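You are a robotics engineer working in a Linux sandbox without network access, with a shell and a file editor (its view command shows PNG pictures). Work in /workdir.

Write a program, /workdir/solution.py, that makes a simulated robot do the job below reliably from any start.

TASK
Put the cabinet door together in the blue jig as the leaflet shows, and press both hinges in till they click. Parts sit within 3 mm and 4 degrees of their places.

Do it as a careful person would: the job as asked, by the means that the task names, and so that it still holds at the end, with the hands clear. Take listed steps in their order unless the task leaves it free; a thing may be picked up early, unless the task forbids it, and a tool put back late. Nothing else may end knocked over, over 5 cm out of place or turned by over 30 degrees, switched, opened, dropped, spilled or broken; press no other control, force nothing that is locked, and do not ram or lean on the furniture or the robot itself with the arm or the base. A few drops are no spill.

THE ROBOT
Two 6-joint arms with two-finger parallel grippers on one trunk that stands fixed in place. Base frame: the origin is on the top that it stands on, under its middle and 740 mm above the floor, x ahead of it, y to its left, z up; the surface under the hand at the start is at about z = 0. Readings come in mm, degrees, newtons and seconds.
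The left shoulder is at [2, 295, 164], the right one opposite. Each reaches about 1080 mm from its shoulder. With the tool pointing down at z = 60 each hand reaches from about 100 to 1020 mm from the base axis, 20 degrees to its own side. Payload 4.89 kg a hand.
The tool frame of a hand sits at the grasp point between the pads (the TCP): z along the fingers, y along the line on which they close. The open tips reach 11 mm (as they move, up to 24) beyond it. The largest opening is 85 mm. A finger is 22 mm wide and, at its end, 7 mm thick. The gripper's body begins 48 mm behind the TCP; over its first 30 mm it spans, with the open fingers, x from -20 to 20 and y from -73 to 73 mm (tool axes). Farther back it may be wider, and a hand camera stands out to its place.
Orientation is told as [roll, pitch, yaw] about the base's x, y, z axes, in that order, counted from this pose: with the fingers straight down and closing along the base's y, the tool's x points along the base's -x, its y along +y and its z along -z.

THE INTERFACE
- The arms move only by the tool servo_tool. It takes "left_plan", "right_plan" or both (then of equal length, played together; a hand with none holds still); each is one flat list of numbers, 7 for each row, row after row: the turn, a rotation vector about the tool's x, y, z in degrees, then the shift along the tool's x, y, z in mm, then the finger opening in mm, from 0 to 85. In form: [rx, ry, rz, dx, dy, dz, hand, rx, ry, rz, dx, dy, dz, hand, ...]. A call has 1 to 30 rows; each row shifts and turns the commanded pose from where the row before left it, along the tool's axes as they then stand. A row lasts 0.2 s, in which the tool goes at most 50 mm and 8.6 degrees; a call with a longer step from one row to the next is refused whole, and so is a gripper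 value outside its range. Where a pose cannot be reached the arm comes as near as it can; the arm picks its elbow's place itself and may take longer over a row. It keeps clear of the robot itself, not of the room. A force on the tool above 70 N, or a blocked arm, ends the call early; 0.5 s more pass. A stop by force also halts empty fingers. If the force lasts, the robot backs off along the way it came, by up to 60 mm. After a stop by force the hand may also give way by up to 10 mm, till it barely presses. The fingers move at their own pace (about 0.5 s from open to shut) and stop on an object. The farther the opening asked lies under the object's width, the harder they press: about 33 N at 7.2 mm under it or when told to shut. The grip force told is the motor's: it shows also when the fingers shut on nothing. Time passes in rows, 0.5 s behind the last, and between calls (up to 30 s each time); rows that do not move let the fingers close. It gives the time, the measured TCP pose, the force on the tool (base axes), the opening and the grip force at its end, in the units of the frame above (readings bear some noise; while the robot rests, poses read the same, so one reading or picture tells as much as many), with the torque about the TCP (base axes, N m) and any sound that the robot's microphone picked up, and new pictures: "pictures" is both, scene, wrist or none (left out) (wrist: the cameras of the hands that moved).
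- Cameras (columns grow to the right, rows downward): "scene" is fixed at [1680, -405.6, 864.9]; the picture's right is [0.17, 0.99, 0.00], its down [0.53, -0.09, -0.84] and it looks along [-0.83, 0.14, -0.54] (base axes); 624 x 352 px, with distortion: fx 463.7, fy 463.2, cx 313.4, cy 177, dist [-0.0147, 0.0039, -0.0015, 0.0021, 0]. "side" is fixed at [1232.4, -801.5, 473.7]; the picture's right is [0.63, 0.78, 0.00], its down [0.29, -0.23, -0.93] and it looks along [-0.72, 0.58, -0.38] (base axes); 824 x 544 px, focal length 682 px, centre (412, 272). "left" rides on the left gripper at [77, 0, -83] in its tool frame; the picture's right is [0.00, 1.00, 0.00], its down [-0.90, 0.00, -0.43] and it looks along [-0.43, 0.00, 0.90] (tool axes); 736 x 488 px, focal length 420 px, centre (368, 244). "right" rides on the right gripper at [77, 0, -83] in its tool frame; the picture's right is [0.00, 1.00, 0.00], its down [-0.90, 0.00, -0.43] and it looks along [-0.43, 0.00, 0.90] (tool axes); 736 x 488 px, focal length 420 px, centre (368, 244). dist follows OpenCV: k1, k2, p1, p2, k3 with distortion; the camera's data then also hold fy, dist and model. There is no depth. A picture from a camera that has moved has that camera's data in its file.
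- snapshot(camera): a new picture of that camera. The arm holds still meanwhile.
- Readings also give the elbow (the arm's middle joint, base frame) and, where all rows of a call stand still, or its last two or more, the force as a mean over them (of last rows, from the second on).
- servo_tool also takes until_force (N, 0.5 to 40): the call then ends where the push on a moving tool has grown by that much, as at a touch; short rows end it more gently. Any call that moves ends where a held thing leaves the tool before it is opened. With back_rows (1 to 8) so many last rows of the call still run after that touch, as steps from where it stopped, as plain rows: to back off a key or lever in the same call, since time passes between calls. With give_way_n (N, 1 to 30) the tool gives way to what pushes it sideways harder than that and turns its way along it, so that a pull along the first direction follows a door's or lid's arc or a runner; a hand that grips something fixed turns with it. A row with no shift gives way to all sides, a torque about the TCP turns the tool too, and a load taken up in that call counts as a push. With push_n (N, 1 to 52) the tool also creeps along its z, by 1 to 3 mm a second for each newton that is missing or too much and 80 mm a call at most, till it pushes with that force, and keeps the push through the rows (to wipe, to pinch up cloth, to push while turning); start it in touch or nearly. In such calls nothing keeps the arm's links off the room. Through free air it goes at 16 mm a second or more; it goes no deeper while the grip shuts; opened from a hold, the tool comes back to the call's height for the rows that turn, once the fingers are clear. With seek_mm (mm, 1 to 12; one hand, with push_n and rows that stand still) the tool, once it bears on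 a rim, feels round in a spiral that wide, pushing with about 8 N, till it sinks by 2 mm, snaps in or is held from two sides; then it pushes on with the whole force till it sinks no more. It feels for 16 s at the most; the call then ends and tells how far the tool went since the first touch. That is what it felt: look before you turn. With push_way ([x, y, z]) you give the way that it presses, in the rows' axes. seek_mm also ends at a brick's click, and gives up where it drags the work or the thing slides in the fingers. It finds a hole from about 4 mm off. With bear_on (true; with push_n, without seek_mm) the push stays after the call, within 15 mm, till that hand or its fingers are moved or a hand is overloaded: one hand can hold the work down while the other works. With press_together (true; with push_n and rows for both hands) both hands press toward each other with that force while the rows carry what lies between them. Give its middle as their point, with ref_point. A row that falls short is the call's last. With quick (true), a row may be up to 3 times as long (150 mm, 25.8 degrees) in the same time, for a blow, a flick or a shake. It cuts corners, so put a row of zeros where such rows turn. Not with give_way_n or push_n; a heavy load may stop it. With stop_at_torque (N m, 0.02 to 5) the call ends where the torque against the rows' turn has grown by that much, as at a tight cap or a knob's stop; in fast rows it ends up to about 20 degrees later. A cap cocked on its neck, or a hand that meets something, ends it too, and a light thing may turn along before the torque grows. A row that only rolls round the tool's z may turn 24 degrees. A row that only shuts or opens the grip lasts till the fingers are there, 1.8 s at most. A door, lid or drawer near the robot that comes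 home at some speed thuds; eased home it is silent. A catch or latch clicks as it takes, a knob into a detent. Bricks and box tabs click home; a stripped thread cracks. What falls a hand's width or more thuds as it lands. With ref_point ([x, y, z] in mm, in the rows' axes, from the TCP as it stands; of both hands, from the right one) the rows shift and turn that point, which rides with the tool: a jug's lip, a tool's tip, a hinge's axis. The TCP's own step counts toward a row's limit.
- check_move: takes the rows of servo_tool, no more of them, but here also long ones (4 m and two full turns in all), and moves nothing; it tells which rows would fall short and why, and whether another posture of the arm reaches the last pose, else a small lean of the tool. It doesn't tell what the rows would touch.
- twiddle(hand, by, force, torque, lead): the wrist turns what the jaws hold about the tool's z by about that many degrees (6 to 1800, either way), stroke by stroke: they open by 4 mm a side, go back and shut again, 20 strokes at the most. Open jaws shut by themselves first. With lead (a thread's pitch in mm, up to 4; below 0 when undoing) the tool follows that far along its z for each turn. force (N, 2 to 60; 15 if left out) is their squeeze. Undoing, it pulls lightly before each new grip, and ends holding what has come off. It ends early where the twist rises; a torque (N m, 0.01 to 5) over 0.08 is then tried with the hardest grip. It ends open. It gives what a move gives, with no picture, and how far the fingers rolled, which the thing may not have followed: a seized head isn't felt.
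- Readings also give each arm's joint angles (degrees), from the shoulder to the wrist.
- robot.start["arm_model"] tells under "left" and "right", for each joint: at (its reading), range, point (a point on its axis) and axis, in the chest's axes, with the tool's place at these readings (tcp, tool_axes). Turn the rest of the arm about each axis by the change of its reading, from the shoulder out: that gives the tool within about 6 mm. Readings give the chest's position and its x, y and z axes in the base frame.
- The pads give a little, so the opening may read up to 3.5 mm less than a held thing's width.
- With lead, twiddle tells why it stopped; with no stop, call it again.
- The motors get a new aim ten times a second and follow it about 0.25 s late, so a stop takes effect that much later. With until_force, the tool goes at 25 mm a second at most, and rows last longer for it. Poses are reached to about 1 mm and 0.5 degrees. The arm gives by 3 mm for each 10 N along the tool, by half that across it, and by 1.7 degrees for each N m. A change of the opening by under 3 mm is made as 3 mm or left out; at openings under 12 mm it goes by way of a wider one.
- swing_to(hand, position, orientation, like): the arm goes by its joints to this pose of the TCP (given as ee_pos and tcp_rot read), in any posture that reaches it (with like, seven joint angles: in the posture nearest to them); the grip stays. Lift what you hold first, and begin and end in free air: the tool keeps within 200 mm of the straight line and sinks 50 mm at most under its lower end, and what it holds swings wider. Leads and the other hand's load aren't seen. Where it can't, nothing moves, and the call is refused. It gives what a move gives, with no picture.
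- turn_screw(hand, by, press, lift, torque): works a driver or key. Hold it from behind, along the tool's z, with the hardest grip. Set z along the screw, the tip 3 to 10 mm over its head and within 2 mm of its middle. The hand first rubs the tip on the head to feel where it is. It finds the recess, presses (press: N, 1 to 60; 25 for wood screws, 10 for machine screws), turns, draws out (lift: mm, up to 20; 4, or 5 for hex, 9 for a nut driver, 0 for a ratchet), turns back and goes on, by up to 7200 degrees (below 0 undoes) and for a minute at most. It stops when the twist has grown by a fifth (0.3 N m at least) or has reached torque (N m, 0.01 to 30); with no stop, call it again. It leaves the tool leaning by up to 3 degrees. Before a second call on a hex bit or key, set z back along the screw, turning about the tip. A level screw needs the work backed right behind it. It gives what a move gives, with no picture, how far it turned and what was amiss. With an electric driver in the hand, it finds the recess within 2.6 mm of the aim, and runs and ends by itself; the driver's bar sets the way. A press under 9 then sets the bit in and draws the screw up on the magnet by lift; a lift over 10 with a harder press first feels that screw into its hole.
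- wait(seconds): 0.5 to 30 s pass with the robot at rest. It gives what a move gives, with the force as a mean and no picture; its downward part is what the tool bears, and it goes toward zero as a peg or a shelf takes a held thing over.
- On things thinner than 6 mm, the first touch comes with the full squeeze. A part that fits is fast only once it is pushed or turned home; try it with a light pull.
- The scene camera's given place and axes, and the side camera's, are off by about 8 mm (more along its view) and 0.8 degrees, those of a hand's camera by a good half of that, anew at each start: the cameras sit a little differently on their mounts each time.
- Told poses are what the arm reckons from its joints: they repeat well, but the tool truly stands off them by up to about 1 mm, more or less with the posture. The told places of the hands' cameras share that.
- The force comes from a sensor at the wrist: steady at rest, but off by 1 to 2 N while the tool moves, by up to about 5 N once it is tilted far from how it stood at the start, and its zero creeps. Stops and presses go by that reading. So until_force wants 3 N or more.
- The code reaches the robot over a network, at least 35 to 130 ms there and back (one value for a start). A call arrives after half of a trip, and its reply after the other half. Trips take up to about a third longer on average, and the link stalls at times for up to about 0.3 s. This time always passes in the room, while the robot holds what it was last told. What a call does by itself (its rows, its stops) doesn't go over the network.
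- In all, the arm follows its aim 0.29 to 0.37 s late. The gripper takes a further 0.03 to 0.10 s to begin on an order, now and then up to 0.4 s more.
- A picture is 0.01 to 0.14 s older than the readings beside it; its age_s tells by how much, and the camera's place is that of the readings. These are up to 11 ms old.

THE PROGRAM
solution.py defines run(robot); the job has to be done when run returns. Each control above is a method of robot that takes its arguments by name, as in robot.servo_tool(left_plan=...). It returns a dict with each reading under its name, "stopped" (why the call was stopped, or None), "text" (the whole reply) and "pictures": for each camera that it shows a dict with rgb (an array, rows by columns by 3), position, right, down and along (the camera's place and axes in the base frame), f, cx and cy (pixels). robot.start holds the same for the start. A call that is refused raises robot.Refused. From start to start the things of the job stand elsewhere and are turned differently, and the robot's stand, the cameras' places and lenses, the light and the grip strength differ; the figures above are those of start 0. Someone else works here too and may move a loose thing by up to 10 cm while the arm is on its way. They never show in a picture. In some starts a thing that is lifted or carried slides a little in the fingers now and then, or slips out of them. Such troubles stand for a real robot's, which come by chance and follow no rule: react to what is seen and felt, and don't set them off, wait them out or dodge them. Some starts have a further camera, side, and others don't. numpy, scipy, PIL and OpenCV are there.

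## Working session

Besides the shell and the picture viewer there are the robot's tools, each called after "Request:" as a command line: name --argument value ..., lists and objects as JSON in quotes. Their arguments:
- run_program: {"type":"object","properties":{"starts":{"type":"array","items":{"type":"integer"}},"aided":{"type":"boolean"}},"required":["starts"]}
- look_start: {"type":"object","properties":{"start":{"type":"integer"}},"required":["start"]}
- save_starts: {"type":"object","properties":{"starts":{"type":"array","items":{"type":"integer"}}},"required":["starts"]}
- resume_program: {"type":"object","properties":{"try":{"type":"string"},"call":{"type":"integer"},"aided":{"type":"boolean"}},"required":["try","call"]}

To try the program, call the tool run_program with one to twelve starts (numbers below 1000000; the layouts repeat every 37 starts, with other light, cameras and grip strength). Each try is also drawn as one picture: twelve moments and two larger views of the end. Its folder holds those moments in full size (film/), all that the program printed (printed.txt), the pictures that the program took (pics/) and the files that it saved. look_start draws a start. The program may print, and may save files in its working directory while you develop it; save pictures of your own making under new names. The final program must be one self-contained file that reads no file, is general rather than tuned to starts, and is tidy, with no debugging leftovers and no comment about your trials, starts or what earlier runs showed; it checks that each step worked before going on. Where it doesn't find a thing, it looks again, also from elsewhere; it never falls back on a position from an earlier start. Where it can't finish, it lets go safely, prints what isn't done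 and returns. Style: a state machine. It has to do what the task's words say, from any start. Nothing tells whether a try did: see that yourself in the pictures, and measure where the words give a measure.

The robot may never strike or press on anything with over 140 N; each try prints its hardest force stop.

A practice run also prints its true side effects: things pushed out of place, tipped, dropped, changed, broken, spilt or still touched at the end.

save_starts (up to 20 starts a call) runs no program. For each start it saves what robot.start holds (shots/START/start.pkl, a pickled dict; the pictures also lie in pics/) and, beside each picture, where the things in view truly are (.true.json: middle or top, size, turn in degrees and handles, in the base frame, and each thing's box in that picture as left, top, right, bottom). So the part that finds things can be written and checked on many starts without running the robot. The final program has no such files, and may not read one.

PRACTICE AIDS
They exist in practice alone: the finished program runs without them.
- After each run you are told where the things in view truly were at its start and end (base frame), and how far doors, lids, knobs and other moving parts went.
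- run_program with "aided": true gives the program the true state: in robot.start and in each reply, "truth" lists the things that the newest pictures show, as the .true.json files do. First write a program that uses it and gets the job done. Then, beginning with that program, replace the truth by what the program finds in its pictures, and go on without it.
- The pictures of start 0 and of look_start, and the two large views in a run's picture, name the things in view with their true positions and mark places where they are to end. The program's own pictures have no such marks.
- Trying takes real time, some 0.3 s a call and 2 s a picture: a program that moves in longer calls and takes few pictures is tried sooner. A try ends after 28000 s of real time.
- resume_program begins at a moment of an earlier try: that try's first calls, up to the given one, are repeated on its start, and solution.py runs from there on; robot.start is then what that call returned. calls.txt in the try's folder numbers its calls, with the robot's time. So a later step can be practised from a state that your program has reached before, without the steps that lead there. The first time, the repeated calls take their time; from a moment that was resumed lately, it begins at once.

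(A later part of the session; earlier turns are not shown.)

```bash
cd /workdir && cat src/p1_geom.py src/p2_shapes.py
```

```text
"""Assembles the cabinet door in the blue jig and presses both hinges in.

Lengths are in mm, angles in degrees, forces in N; a pose is a 4x4 matrix.
The kit's frame lies under the middle of the green board: x along the jig,
y toward the jig's back, z up.  One hand works while the other one watches.
"""
import contextlib
import copy
import itertools

import cv2
import numpy as np
from scipy.spatial import ConvexHull, cKDTree
from scipy.spatial.distance import cdist
from scipy.spatial.transform import Rotation

RNG = np.random.default_rng(1)
X, Y, Z = np.eye(3)


# ---------------------------------------------------------------- geometry

def unit(v):
    v = np.asarray(v, float)
    return v / np.maximum(np.linalg.norm(v, axis=-1, keepdims=True), 1e-12)


def pose(R=np.eye(3), p=(0, 0, 0)):
    """A pose, or a stack of them, from rotations and places."""
    R, p = np.asarray(R, float), np.asarray(p, float)
    T = np.zeros(np.broadcast_shapes(R.shape[:-2], p.shape[:-1]) + (4, 4))
    T[..., :3, :3], T[..., :3, 3], T[..., 3, 3] = R, p, 1
    return T


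def shift(*p):
    return pose(p=p[0] if len(p) == 1 else p)


def turn(axis, angle):
    vector = np.multiply.outer(np.asarray(angle, float), unit(axis))
    return pose(Rotation.from_rotvec(vector, degrees=True).as_matrix())


def axes(z, x, p=(0, 0, 0)):
    """The pose with this z axis whose x axis comes nearest to x."""
    z = unit(z)
    y = unit(np.cross(z, x))
    return pose(np.stack([np.cross(y, z), y, z], -1), p)


def inv(T):
    return np.linalg.inv(T)


def moved(T, points):
    return points @ np.swapaxes(T[..., :3, :3], -1, -2) + T[..., None, :3, 3]


def from_step(step):
    """The pose of a step: a shift and a rotation vector."""
    step = np.asarray(step, float)
    return pose(Rotation.from_rotvec(step[..., 3:], degrees=True).as_matrix(), step[..., :3])


def to_step(T):
    return np.concatenate([T[..., :3, 3], Rotation.from_matrix(T[..., :3, :3]).as_rotvec(degrees=True)], -1)


def gap(A, B):
    """The distance and the angle between two poses."""
    step = to_step(inv(A) @ B)
    return np.linalg.norm(step[..., :3], axis=-1), np.linalg.norm(step[..., 3:], axis=-1)


def between(A, B, shares):
    return A @ from_step(np.multiply.outer(shares, to_step(inv(A) @ B)))


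def box(x, y, z):
    return np.array(list(itertools.product(x, y, z)), float)


def prism(axis, span, outline):
    return np.array([np.insert(np.array(p, float), axis, s) for s in span for p in outline])


def ring(x, y, radius, count=24):
    a = (np.arange(count) + 0.5) * 2 * np.pi / count
    return np.c_[x + radius * np.cos(a), y + radius * np.sin(a)]


def spaced(a, b, step):
    """Points along the line from a to b."""
    n = max(1, int(round(np.linalg.norm(np.subtract(b, a)) / step)))
    return a + np.outer((np.arange(n) + 0.5) / n, np.subtract(b, a))


def thinned(points, spacing):
    """Those of the points that keep this far from the ones kept before them."""
    kept = []
    while len(points):
        kept.append(points[0])
        points = points[np.linalg.norm(points - points[0], axis=1) > spacing]
    return np.array(kept)


class Solids:
    """A union of convex solids, each given by the planes of its faces."""

    def __init__(self, faces):
        self.faces = list(faces)
        self.planes = np.vstack(self.faces)
        self.first = np.cumsum([0] + [len(f) for f in self.faces[:-1]])

    @classmethod
    def around(cls, clouds):
        return cls(np.unique(ConvexHull(c).equations.round(5), axis=0) for c in clouds)

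    def at(self, T):
        back = inv(T)
        return Solids(f @ back for f in self.faces)

    def __add__(self, other):
        return Solids(self.faces + other.faces)

    def near(self, points, reach):
        """Only the solids that come within reach of the points."""
        close = [f for f in self.faces if (points @ f[:, :3].T + f[:, 3]).max(1).min() < reach]
        return Solids(close or self.faces[:1])

    def distance(self, points):
        """How far the points lie outside (at least), or inside if negative."""
        flat = points.reshape(-1, 3).astype(np.float32).T
        least = np.full(flat.shape[1], np.inf, np.float32)
        for f in self.faces:
            f = f.astype(np.float32)
            np.minimum(least, (f[:, :3] @ flat + f[:, 3:]).max(0), out=least)
        return least.reshape(points.shape[:-1])

    def hit(self, origin, rays, grown=0.0):
        """Per ray: the share of its length at which it enters a solid, and which solid."""
        rays = rays.astype(np.float32).T
        nearest = np.full(rays.shape[1], np.inf, np.float32)
        which = np.full(rays.shape[1], -1)
        for i, f in enumerate(self.faces):
            slope = f[:, :3].astype(np.float32) @ rays
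            slope[slope == 0] = 1e-9
            t = (grown - f[:, :3] @ origin - f[:, 3]).astype(np.float32)[:, None] / slope
            enter = np.where(slope < 0, t, 0).max(0)
            met = (enter < np.where(slope > 0, t, np.inf).min(0)) & (enter < nearest)
            nearest[met], which[met] = enter[met], i
        return nearest, which


class Shape:
    """A thing's solids, with points on its edges and on its faces, and feelers for what it would touch.

    marks are outlines that show on a face: (corner points, the face's normal).
    """

    def __init__(self, clouds, step, marks=()):
        self.solids = Solids.around(clouds)
        self.corners = np.vstack(clouds)
        rows = []
        for cloud in clouds:
            hull = ConvexHull(cloud)
            normals = hull.equations[:, :3]
            for i, k in itertools.product(range(len(normals)), range(3)):
                j = hull.neighbors[i, k]
                if j > i and normals[i] @ normals[j] < 0.95:
                    a, b = cloud[np.delete(hull.simplices[i], k)]
                    rows += [(p, unit(b - a), normals[i], normals[j]) for p in spaced(a, b, step)]
        rows = np.array(rows)
        a = np.arange(24)[:, None] * np.pi / 12 + 0.1
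        across = np.cross(rows[:, 1], rows[:, 2])
        around = rows[:, None, 0] + 0.1 * (rows[:, None, 2] * np.cos(a) + across[:, None] * np.sin(a))
        filled = (self.solids.distance(around) < 0).mean(1)
        rows = list(rows[(abs(filled - 0.5) > 0.02) & (filled < 0.9)])
        for outline, normal in marks:
            for a, b in zip(outline, np.roll(outline, 1, 0)):
                rows += [(p, unit(b - a), normal, normal) for p in spaced(a, b, step)]
        rows = np.array(rows, float)
        self.edges, self.tangents, self.sides = rows[:, 0], rows[:, 1], rows[:, 2:]
        self.skin, self.normals = self._cover(clouds)
        self.feelers = np.vstack([thinned(self.corners[ConvexHull(self.corners).vertices], 5),
                                  thinned(np.vstack([self.edges, self.skin]), 14)])
        self.middle = (self.corners.min(0) + self.corners.max(0)) / 2
        self.outline = RNG.permutation(len(rows))
        self.step, self.weights = step, np.ones(len(rows))

    def _cover(self, clouds, count=600):
        hulls = [ConvexHull(c) for c in clouds]
        triangles = np.vstack([h.points[h.simplices] for h in hulls])
        normals = np.vstack([h.equations[:, :3] for h in hulls])
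        area = np.linalg.norm(np.cross(*(triangles[:, 1:] - triangles[:, :1]).swapaxes(0, 1)), axis=1)
        pick = RNG.choice(len(area), count, p=area / area.sum())
        points = np.einsum('nk,nkj->nj', RNG.dirichlet([1, 1, 1], count), triangles[pick])
        outer = self.solids.distance(points + 0.3 * normals[pick]) > 0
        return points[outer], normals[pick][outer]


# ---------------------------------------------------------------- the kit

SIDES = (-1, 1)
DOOR_Y = 40.0            # the door's middle plane in the jig
BOARD_Z = 12.0
SLOT_Z = 24.0            # the floor of the jig's slot
BORE_X, BORE_Z = 85.0, 6.0
LIP = np.array([(3.3, 19), (9.5, 19), (9.5, 28.6), (3.2, 27.9)])       # the section of a groove's wall
PANEL_CLIPS = shift(295, DOOR_Y, 73.5)


def kit_solids():
    """The board, the jig, and the dark holders on the board: hinge holder, rail rack, panel clips."""
    y = DOOR_Y
    board = [box((-410, 410), (-160, 160), (0, 12))]
    jig = [np.vstack([box((-175, 175), (8, 133), (12, 22.5)), box((-173.5, 173.5), (9.5, 131.5), (SLOT_Z,))])]
    holders = [box((195, 365), (-140, -84.5), (12, 26)), box((195, 365), (-52.5, -44.5), (12, 28))]
    for s in SIDES:
        jig += [prism(0, (-168.5, 168.5), [(y + s * 9.9, SLOT_Z), (y + s * 22, SLOT_Z), (y + s * 22, 52.3),
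                                           (y + s * 12.9, 52.3), (y + s * 9.9, 46)]),
                prism(1, (y - 22, y + 9.9), [(s * 150.5, SLOT_Z), (s * 168.5, SLOT_Z), (s * 168.5, 124.2),
                                             (s * 154.5, 124.2), (s * 150.5, 116)]),
                prism(0, (s * 141, s * 168.5), [(y + 9.9, SLOT_Z), (110, SLOT_Z), (64, 226.4),
                                                (y + 13.9, 226.4), (y + 9.9, 218)])]
        holders += [box((-365, -195), (-90 + s * 4.5, -90 + s * 25), (12, 26.3))]
        holders += [box((x - 9, x + 9), (y + s * 3.5, y + s * 17.5), (12, 34)) for x in (225, 365)]
    return board, jig, holders


def stile_shape(groove, bored):
    """x runs along it, y through it; the groove lies toward z times groove."""
    clouds = [box((-150, 150), (-9.5, 9.5), (-28.5 * groove, 19 * groove))]
    clouds += [prism(0, (-150, 150), LIP * (s, groove)) for s in SIDES]
    marks = []
    for s in SIDES if bored else ():
        holes = [ring(s * BORE_X, BORE_Z, 17.5)] + [ring(s * BORE_X + d, BORE_Z - 9.5, 4, 8) for d in (-22.5, 22.5)]
        marks += [(prism(1, (-9.5,), hole), -Y) for hole in holes]
    shape = Shape(clouds, 4, marks)
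    # The bores and the groove's rim tell which way round it lies.
    rim = (abs(shape.edges[:, 1]) < 3.5) & (shape.edges[:, 2] * groove > 27)
    shape.weights[rim | (shape.sides[:, 0] == shape.sides[:, 1]).all(1)] = 3
    return shape


def rail_shape():
    """z runs along it, y through it; the groove lies toward -x."""
    clouds = [box((-19, 28.5), (-9.5, 9.5), (-53, 53))]
    for s in SIDES:
        clouds += [prism(2, (-53, 53), LIP[:, ::-1] * (-1, s)),
                   prism(0, (-18.4, 28.3), [(-3, s * 53), (3, s * 53), (2.3, s * 61.9), (-2.3, s * 61.9)])]
    shape = Shape(clouds, 2.5)
    # The tenons' ends tell on which side the groove lies.
    shape.weights[(abs(shape.edges[:, 2]) > 53.5) & (abs(shape.edges[:, 0]) > 18.2)] = 5
    return shape


def hinge_shape():
    """The origin is the cup's middle under the flange; x runs along the arm, z out of the door."""
    clouds = [np.vstack([prism(2, (-11.6,), ring(0, 0, 16.5, 20)), prism(2, (0,), ring(0, 0, 17, 20))]),
              prism(2, (0, 1.2), ring(0, 0, 18.3, 24)),
              box((-17.8, -1.4), (-31, 31), (0, 1.2)),
              box((-0.4, 13), (-4.8, 4.8), (1.2, 11.3)),
              np.vstack([box((12.8, 63.8), (-6.5, 6.5), (3.2,)), box((12.8, 64.1), (-8, 8), (14.7,)),
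                         box((13.9, 62.5), (-6.1, 6.1), (17,))])]
    clouds += [prism(2, (-11, 0), ring(-9.5, s * 22.5, 3.7, 8)) for s in SIDES]
    patch = prism(2, (1.2,), [(-11, -10.5), (-11, 10.5), (14, 10.5), (14, -10.5)])
    return Shape(clouds, 2, [(patch, Z)])


KIT = Shape(sum(kit_solids(), []), 7)
KIT_COLOURS = np.repeat(np.arange(3), [len(group) for group in kit_solids()])
SHAPES = {'plain stile': stile_shape(1, False), 'bored stile': stile_shape(-1, True), 'rail': rail_shape(),
          'panel': Shape([box((-101.5, 101.5), (-2.8, 2.8), (-61.5, 61.5))], 4), 'hinge': hinge_shape()}
TABLE = Solids([np.array([[0, 0, 1.0, 0], [0, -1, 0, -215]])])
LEAFLET_SPACE = Solids.around([prism(0, (-590, 0), [(155, 0), (335, 268), (640, 268), (640, 0)])])
```

```bash
cd /workdir && cat src/p3_robot.py src/p6_grasp.py
```

```text
# ---------------------------------------------------------------- the robot's build

HANDS = ('left', 'right')
DOWN = np.diag([-1.0, 1, -1, 1])
MIRROR = np.diag([1.0, -1, 1, 1])
CAMERA = axes((-0.4288, 0, 0.9034), Y, (77, 0, -83))
UPPER_ARM, FOREARM, SIDESTEP, WRIST, TOOL = 425.0, 392.0, 134.0, 100.0, 242.0
# Joint ranges, narrowed to one posture that stays off the singular ones.
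JOINT_LOW = np.array([-120, -60, 6, -64, 12, -173.0])
JOINT_HIGH = np.array([120, 108, 160, 254, 168, 173.0])
JOINT_SPARE = np.array([4, 4, 8, 4, 4, 5.0])    # what a pose to work in keeps from their ends
PARKED = {'left': shift(400, 440, 400) @ DOWN, 'right': shift(400, -440, 400) @ DOWN}
TRUNK = np.array([(0, 0, z, 75.0) for z in range(0, 900, 60)])


def tip_reach(opening):
    """How far the finger tips stand beyond the TCP."""
    return np.sqrt(57.15 ** 2 - (opening / 2 - 5.2) ** 2) - 32.7


def gripper_clouds(opening):
    y, z = opening / 2, tip_reach(opening)
    clouds = [prism(0, (-19, 19), [(-20, -48), (20, -48), (44, -82), (38, -102), (-38, -102), (-44, -82)])]
    for s in SIDES:
        clouds += [box((-11, 11), (s * y, s * (y + 7.3)), (z - 37.5, z)),
                   box((-8, 8), (s * (y + 7), s * (y + 13.5)), (z - 38, z - 6)),
                   prism(0, (-19, 19), [(s * (y + 1), z - 38), (s * (y + 14), z - 38), (s * (y + 32), z - 45),
                                        (s * (65 + opening / 10), -72), (s * 40, -88), (s * 7, -80)])]
    return clouds


def gripper_balls(opening):
    """Balls (place, radius) that fill the gripper and its camera, in the tool's frame."""
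    y, z = opening / 2, tip_reach(opening)
    balls = [(0, 0, -h, 42) for h in (120, 150, 180)] + [(84, 0, -99, 24), (55, 0, -114, 13), (-41, 0, -101, 28)]
    for s in SIDES:
        balls += [(x, s * (y + 3.6), z - h, 3.7) for x in (-7.5, 0, 7.5) for h in (3.3, 9, 16, 24, 33)]
        balls += [(x, s * (y + 9.5), z - h, 4.3) for x in (-4, 4) for h in (10, 17, 24, 31)]
        inner = np.linspace((y + 7.5, z - 44), (13, -72), 4)
        outer = np.linspace((y + 23, z - 51), (57 + opening / 10, -70), 4)
        balls += [(x, s * a, b, 8.5) for x in (-11, 11) for a, b in np.vstack([inner, outer])]
        balls += [(0, s * 8, -66, 19), (0, s * 30, -84, 21)]
    return np.array(balls, float)


class Linkage:
    """The kinematics of one arm; the left one is the right one's mirror image."""

    def __init__(self, hand, start):
        self.flip = MIRROR if hand == 'left' else np.eye(4)
        foot = np.add(start['chest position'], start['arm_model'][hand]['point'][0])
        self.base = self.flip[:3, :3] @ foot

    def _frames(self, q):
        q = np.atleast_2d(q)
        turret = shift(self.base) @ turn(Z, q[:, 0])
        upper = turret @ turn(Y, q[:, 1])
        fore = upper @ shift(0, 0, UPPER_ARM) @ turn(Y, q[:, 2])
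        wrist = fore @ shift(0, SIDESTEP, FOREARM) @ turn(Y, -q[:, 3])
        tool = wrist @ shift(WRIST, 0, 0) @ turn(X, 90 - q[:, 4]) @ turn(Z, -q[:, 5]) @ DOWN @ shift(0, 0, TOOL)
        return turret, upper, fore, wrist, tool

    def tool(self, q):
        return self.flip @ self._frames(q)[-1] @ self.flip

    def balls(self, q):
        """Balls that fill the links: foot 4, upper arm 10, forearm 13, wrist 8."""
        links = ([(0, 0, -110, 70), (0, 0, -50, 66), (0, 0, 15, 66), (0, 70, 0, 64)],
                 [(0, 138, h, 50) for h in range(70, 360, 56)]
                 + [(0, 150, 0, 70), (0, 150, UPPER_ARM, 70), (0, 80, UPPER_ARM, 62), (0, 20, UPPER_ARM, 62)],
                 [(0, 7, h, 44) for h in range(55, 360, 38)] + [(0, -22, FOREARM, 48)]
                 + [(0, y, FOREARM, 62) for y in (15, 55, 95)],
                 [(x, 0, 0, 46) for x in (-25, 10, 45, 75)],
                 [(0, 0, -h, 45) for h in (210, 240, 260, 275)])
        rows = []
        for T, link in zip(self._frames(q), map(np.array, links)):
            places = moved(self.flip @ T, link[:, :3])
            rows.append(np.concatenate([places, np.broadcast_to(link[:, 3:], places.shape[:2] + (1,))], -1))
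        return np.concatenate(rows, 1)

    def joints(self, T, spare=0):
        """Joint angles for tool poses; a row of NaN where there are none."""
        T = (self.flip @ T @ self.flip).reshape(-1, 4, 4)
        w = T[:, :3, 3] - TOOL * T[:, :3, 2] - self.base
        with np.errstate(invalid='ignore'):
            reach = np.hypot(w[:, 0], w[:, 1])
            q0 = np.arctan2(w[:, 1], w[:, 0]) - np.arcsin(SIDESTEP / reach)
            M = turn(Z, -np.degrees(np.nan_to_num(q0))) @ T @ DOWN
            pitch = np.arctan2(M[:, 0, 2], M[:, 2, 2])
            x = np.sqrt(reach ** 2 - SIDESTEP ** 2) - WRIST * np.cos(pitch)
            z = w[:, 2] + WRIST * np.sin(pitch)
            q2 = np.arccos((x * x + z * z - UPPER_ARM ** 2 - FOREARM ** 2) / (2 * UPPER_ARM * FOREARM))
            q1 = np.arctan2(x, z) - np.arctan2(FOREARM * np.sin(q2), UPPER_ARM + FOREARM * np.cos(q2))
            q = np.degrees(np.c_[q0, q1, q2, q1 + q2 - pitch, np.arccos(np.clip(-M[:, 1, 2], -1, 1)),
                                 -np.arctan2(M[:, 1, 0], M[:, 1, 1])])
        q[:, 3] = (q[:, 3] + 90) % 360 - 90
        q[~((q >= JOINT_LOW + spare) & (q <= JOINT_HIGH - spare)).all(1)] = np.nan
        return q


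def ball_gap(a, b):
    """The least gap between two sets of balls, for each row of the first."""
    apart = np.linalg.norm(a[..., :, None, :3] - b[..., None, :, :3], axis=-1)
    return (apart - a[..., :, None, 3] - b[..., None, :, 3]).min((-1, -2))


class Space:
    """The room that one arm has among the things and beside the other arm."""

    LINK_MARGIN = 6.0

    def __init__(self, linkage, solids, neighbour, opening, load=None, kit=None):
        self.linkage, self.solids, self.kit = linkage, solids, kit
        self.neighbour = np.vstack([neighbour, TRUNK])
        self.hand = gripper_balls(opening)
        self.load = np.zeros((0, 4)) if load is None else np.c_[load, np.zeros(len(load))]

    def clearance(self, q):
        """The least gap to anything for each row of joint angles; -99 for a row of NaN."""
        q = np.atleast_2d(q)
        gaps = np.full(len(q), -99.0)
        valid = ~np.isnan(q).any(1)
        if not valid.any():
            return gaps
        links, T = self.linkage.balls(q[valid]), self.linkage.tool(q[valid])
        ridden = np.vstack([self.hand, self.load])
        hand = np.concatenate([moved(T, ridden[:, :3]), np.tile(ridden[:, 3:], (len(T), 1, 1))], -1)
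        free = np.concatenate([links[:, 4:] + [0, 0, 0, self.LINK_MARGIN], hand], 1)
        things = (self.solids.distance(free[..., :3]) - free[..., 3]).min(1)
        coarse = np.concatenate([links[:, 4:], hand[:, :6], hand[:, 6::4]], 1)
        apart = np.array([(cdist(balls[:, :3], self.neighbour[:, :3]) - self.neighbour[:, 3]).min(1)
                          for balls in coarse.swapaxes(0, 1)]).T
        robot = np.min([(apart - coarse[..., 3]).min(1), ball_gap(coarse[:, 18:], links[:, :14]),
                        ball_gap(coarse[:, 30:], links[:, 14:23])], 0)
        gaps[valid] = np.minimum(things, np.where(robot > 22, np.inf, robot - 22))
        if len(self.load) and self.kit is not None:
            middle = moved(inv(self.kit) @ T, self.load[:, :3].mean(0)[None])[:, 0]
            gaps[np.flatnonzero(valid)[middle[:, 1] < -215]] = -99
        return gaps

    def line(self, A, B):
        """Joint angles along the tool's straight way from A to B, or None."""
        distance, angle = gap(A, B)
        q = self.linkage.joints(between(A, B, np.linspace(0, 1, 2 + int(max(distance / 6, angle / 2)))))
        return None if np.isnan(q).any() or abs(np.diff(q, axis=0)).max() > 20 else q

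    @staticmethod
    def sweep(a, b):
        return np.linspace(a, b, 2 + int(np.max(abs(b - a) / [0.7, 0.7, 0.8, 2, 2, 4])))

    def is_free(self, path, margin):
        return (path is not None and self.clearance(path[::8]).min() >= margin
                and self.clearance(path).min() >= margin)

    def crossings(self, A, B):
        """Ways from A to B: straight, straight with the wrist unwinding, and by the joints."""
        yield self.line(A, B)
        a, b = self.linkage.joints(np.stack([A, B]))
        if not np.isnan(a + b).any():
            sweep = self.sweep(a, b)
            T = self.linkage.tool(sweep)
            T[:, :3, 3] = np.linspace(A[:3, 3], B[:3, 3], len(T))
            q = self.linkage.joints(T)
            if not np.isnan(q).any() and abs(np.diff(q, axis=0)).max() < 20:
                yield q
            yield sweep

    def route(self, A, B, margin=12.0):
        """A free way between two tool poses, as low as it can be, or None."""
        ends = self.linkage.joints(np.stack([A, B]), -JOINT_SPARE / 2).clip(JOINT_LOW + 0.1, JOINT_HIGH - 0.1)
        if np.isnan(ends).any():
            return None
        A, B = self.linkage.tool(ends)
        tight = np.minimum(self.clearance(ends) - 1, margin)
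        low, high = sorted([A[2, 3], B[2, 3]])
        for level in [0] + [z for z in np.arange(low + 30, 460, 35) if z > high - 200]:
            over_a, over_b = (shift(0, 0, max(level - T[2, 3], 0)) @ T for T in (A, B))
            up, down = self.line(A, over_a), self.line(over_b, B)
            if self.is_free(up, tight[0]) and self.is_free(down, tight[1]):
                need = min(margin, *(self.clearance(np.stack([up[-1], down[0]])) - 1)) if level == 0 else margin
                for across in self.crossings(over_a, over_b):
                    if self.is_free(across, need):
                        return np.vstack([up, across, down])
        return self.wander(*ends, tight.min())

    def wander(self, a, b, margin):
        """A free way by the joints over one or two random stops, or None."""
        middle = (a + b) / 2 - [0, 12, 5, 0, 0, 0]
        stops = np.clip(middle + RNG.normal(size=(150, 6)) * [22, 18, 22, 35, 25, 50], JOINT_LOW, JOINT_HIGH)
        stops = stops[self.clearance(stops) > margin + 10]
        stops = stops[np.argsort((abs(stops - a) + abs(stops - b)).sum(1))][:40]
        from_a, to_b = [], []
        for q in stops:
            if self.is_free(self.sweep(a, q), margin):
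                from_a.append(q)
            if self.is_free(self.sweep(q, b), margin):
                to_b.append(q)
        pairs = sorted(itertools.product(from_a, to_b), key=lambda pair: abs(pair[0] - pair[1]).sum())
        for p, q in pairs[:30]:
            if self.is_free(self.sweep(p, q), margin):
                return np.vstack([self.sweep(a, p), self.sweep(p, q), self.sweep(q, b)])
        return None


# ---------------------------------------------------------------- choosing grips

def both_ways(*values):
    return sorted({s * v for v in values for s in SIDES})


STILE_PINCHES = [(1, 19, box(both_ways(0, 25, 50), (0,), both_ways(0, 5.5, 12))),
                 (2, 57, box(both_ways(0, 25, 50), both_ways(0, 3, 5.5), (0,)))]
# Per kind: the axis on which the fingers close, the width there, and places for the middle between the tips.
PINCHES = {'plain stile': STILE_PINCHES, 'bored stile': STILE_PINCHES,
           'panel': [(1, 5.6, box(both_ways(0, 35, 70, 82), (0,), both_ways(0, 28, 42)))],
           'rail': [(0, 57, box((0,), both_ways(0, 5.5, 7.5), both_ways(0, 10, 18, 26, 34))),
                    (1, 19, box(both_ways(0, 8), (0,), both_ways(0, 12, 24, 34)))],
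           'hinge': [(1, 15.8, box((21, 27, 38, 50), (0,), (2.8, 5.5, 13))), (0, 34, box((0,), (0,), (-1.5,)))]}
BACKING = np.array([0, 6, 14, 24, 38, 60.0])    # stations on the way to a grip
LIFT = 35.0
PLIERS_OPENING = 35.0
RESTING = {'plain stile': [Z, -Z, Y, -Y], 'bored stile': [Z, -Z, Y, -Y], 'rail': [Y, -Y], 'panel': [Y, -Y],
           'hinge': [Z - 0.3 * X]}
NO_LOAD = np.zeros((0, 3))


class Grips:
    """Ways to hold a part at one width: tool poses in the part's frame, how good each is, the
    opening to come in with, the goal (a pose and the gates before it) that they serve, and the
    grip with which the other hand takes over there."""

    def __init__(self, axis, width, tools, merits):
        self.axis, self.width, self.tools, self.merits = axis, width, tools, merits
        self.openings, self.goal, self.onward = np.full(len(tools), width + 14.0), None, None

    def but(self, **changes):
        grips = copy.copy(self)
        vars(grips).update(changes)
        return grips

    def only(self, chosen):
        return self.but(tools=self.tools[chosen], merits=self.merits[chosen], openings=self.openings[chosen])


def pinches(kind, axis, width, tips):
    """The grips that close along this axis of the part with enough of the pads on it."""
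    closing, solids = np.eye(3)[axis], SHAPES[kind].solids
    level = turn(closing, np.arange(0, 360, 15)) @ axes(np.roll(closing, 1), np.roll(closing, 2))
    turned = np.concatenate([level, level @ turn(Z, 180)])
    tools = (shift(tips)[:, None] @ turned @ shift(0, 0, -tip_reach(width))).reshape(-1, 4, 4)
    pad = box(np.linspace(-10, 10, 6), (0,), tip_reach(width) - np.linspace(1, 36, 14))
    touch = np.array([solids.distance(moved(tools, pad + s * (width / 2 - 1.5) * Y)) < 0 for s in SIDES])
    area = touch.sum(2).min(0)
    balls = gripper_balls(width + 6)
    good = ((solids.distance(moved(tools, balls[:, :3])) - balls[:, 3]).min(1) > 1) & (area >= 12)
    middles = moved(tools[good], (touch.all(0)[good] @ pad / area[good, None])[:, None])[:, 0]
    slant = np.degrees(np.arccos(np.minimum(abs(tools[good, :3, 2]).max(1), 1)))
    return Grips(axis, width, tools[good], 0.7 * np.log(area[good]) - np.linalg.norm(middles, axis=1) / 35 - slant / 30)


GRIPS = {kind: [pinches(kind, *pinch) for pinch in ways] for kind, ways in PINCHES.items()}


def ranked(choice):
    """The grips one by one, the best first."""
    return sorted((grips.only(i) for grips in choice for i in range(len(grips.tools))), key=lambda grip: -grip.merits)


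def best_merit(choice):
    return max([grips.merits.max() for grips in choice] + [-5])


def room(space, stations, least, spare=JOINT_SPARE):
    """The least clearance over each row's stations (tool poses); rows under least aren't followed up."""
    gaps = np.full(len(stations[0]), np.inf)
    for tools in stations:
        live = gaps >= least
        if live.any():
            gaps[live] = np.minimum(gaps[live], space.clearance(space.linkage.joints(tools[live], spare)))
    return gaps


def backed(tools):
    return [tools @ shift(0, 0, -back) for back in BACKING]


def takeable(cell, arm, part, choice):
    """Those of the grips with which the arm can take the part where it lies."""
    found = []
    for grips in choice:
        tools = part.pose @ grips.tools
        shut = room(cell.space(arm, grips.width, [part], NO_LOAD), [tools, shift(0, 0, LIFT) @ tools], 0.9)
        gaps, openings = np.zeros((2, len(tools)))
        for play, least in ((24, 4), (16, 2.5), (24, 2.5), (10, 1.5)):
            left = (shut >= 0.9) & (openings == 0)
            coming = room(cell.space(arm, grips.width + play, load=NO_LOAD), backed(tools[left]), least)
            fits = np.flatnonzero(left)[coming >= least]
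            gaps[fits] = np.minimum(coming[coming >= least], shut[fits] + 4)
            openings[fits] = grips.width + play
        found.append(grips.but(merits=grips.merits + np.minimum(gaps, 6) / 6, openings=openings).only(openings > 0))
    return [grips for grips in found if len(grips.tools)]


def placeable(cell, arm, part, choice, goals):
    """Those of the grips with which the arm can bring the part to one of the goals, and leave it there."""
    found = []
    for grips, (T, gates) in itertools.product(choice, goals):
        way = [shift(gate) @ T @ grips.tools for gate in [np.zeros(3), *gates]]
        gaps = room(cell.space(arm, grips.width, [part], NO_LOAD), way, 0.5)
        live = gaps >= 0.5
        leaving = room(cell.space(arm, grips.width + 14, [part], NO_LOAD), backed(way[0][live]), 0.5)
        gaps[live] = np.minimum(gaps[live] + 4, leaving)
        found.append(grips.but(merits=grips.merits + np.minimum(gaps, 6) / 6, goal=(T, gates)).only(gaps >= 0.5))
    return [grips for grips in found if len(grips.tools)]


def resting_poses(cell, part, count=1500):
    """Poses in which the part would lie free on the board."""
    ups = np.array(RESTING[part.kind])[RNG.integers(0, len(RESTING[part.kind]), count)]
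    yaws = RNG.integers(0, 2, count) * 180 + RNG.uniform(-1, 1, count) * (6 if 'stile' in part.kind else 90)
    poses = shift(RNG.uniform((-380, -140, 0), (380, 130, 0), (count, 3))) @ turn(Z, yaws) @ inv(axes(ups, X))
    poses[:, 2, 3] = BOARD_Z - moved(poses, part.shape.corners)[..., 2].min(1)
    points = moved(poses, part.shape.feelers)
    others = solids_of(cell.things([part]))
    apart = Solids(others.faces[1:]).distance(moved(cell.kit.pose, points)).min(1)
    return cell.kit.pose @ poses[(abs(points[..., :2]) < (400, 150)).all((1, 2)) & (apart > 14)]


def layable(cell, arm, part, choice, goals=()):
    """Those of the grips with which the arm can lay the part down where it can then be taken for a goal."""
    fitting = placeable(cell, arm, part, GRIPS[part.kind], goals) if goals else GRIPS[part.kind]
    found = []
    for T in resting_poses(cell, part)[:150]:
        laying = placeable(cell, arm, part, choice, [(T, [LIFT * Z])])
        with part.supposed(T):
            onward = laying and takeable(cell, arm, part, fitting)
        if onward:
            for grips in laying:
                grips.merits += 2 * best_merit(onward) - gap(part.pose, T)[0] / 400
            found += laying
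        if len(found) > 25:
            break
    return found


def passable(cell, giver, part, choice, goals):
    """Those of the grips with which the arm can hold the part out so that the other one can take it for a goal."""
    taker = giver.mate
    with taker.alone():
        fitting = placeable(cell, taker, part, GRIPS[part.kind], goals)
    holds = ranked(choice)
    if not holds or not fitting:
        return []
    count = 3000
    holds = [holds[i] for i in RNG.integers(0, min(len(holds), 150), count)]
    poses = (cell.kit.pose @ shift(RNG.uniform((60, -110, 170), (300, -40, 330), (count, 3)))
             @ turn(Z, RNG.uniform(0, 360, count)) @ turn(Y, RNG.normal(0, 8, count)) @ turn(X, RNG.uniform(0, 360, count)))
    tools = poses @ np.array([grip.tools for grip in holds])
    gaps = room(cell.space(giver, holds[0].width + 14, [part], NO_LOAD), backed(tools)[::5], 25)
    gaps = np.minimum(gaps, solids_of(cell.things([part])).distance(moved(poses, part.shape.feelers)).min(1))
    found = []
    for i in np.flatnonzero((gaps > 25) & (tools[:, 2, 2] < -0.2))[:200]:
        with part.supposed(poses[i]), giver.supposed(tools[i]):
            taking = ranked(takeable(cell, taker, part, fitting))
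        if taking:
            hold = holds[i].but(merits=holds[i].merits + taking[0].merits, goal=(poses[i], [np.zeros(3)]), onward=taking[0])
            found.append(hold.only(np.newaxis))
        if len(found) > 25:
            break
    return found


def pliers(cell, arm, hinge, seat):
    """Tool poses that put one finger on a wing of the hinge and the other behind the stile."""
    tools = []
    for (slant, x, y), s, roll in itertools.product([(30, -13, 13), (25, -18, 10), (40, -11, 15)], SIDES, (0, 180)):
        along = -turn(Z, s * slant)[:3, 0]
        tools.append(seat @ axes(along, np.cross(Z, along), (x, s * y, -8)) @ shift(0, 0, -tip_reach(21)) @ turn(Z, roll))
    tools = np.array(tools)
    return tools[room(cell.space(arm, PLIERS_OPENING, [hinge]), backed(tools), 2) >= 2]


def is_feasible(cell, arm, part, grip):
    """Whether there are free ways to the grip, and with the part from there to the first gate."""
    T, gates = grip.goal
    tool = part.pose @ grip.tools
    if cell.space(arm, grip.openings).route(arm.tool, tool @ shift(0, 0, -BACKING[-1])) is None:
        return False
    carrying = cell.space(arm, grip.width, [part], moved(inv(grip.tools), part.shape.feelers))
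    return carrying.route(shift(0, 0, LIFT) @ tool, shift(gates[0]) @ T @ grip.tools) is not None


def first_feasible(cell, arm, part, choice):
    return next((grip for grip in ranked(choice)[:20] if is_feasible(cell, arm, part, grip)), None)
```

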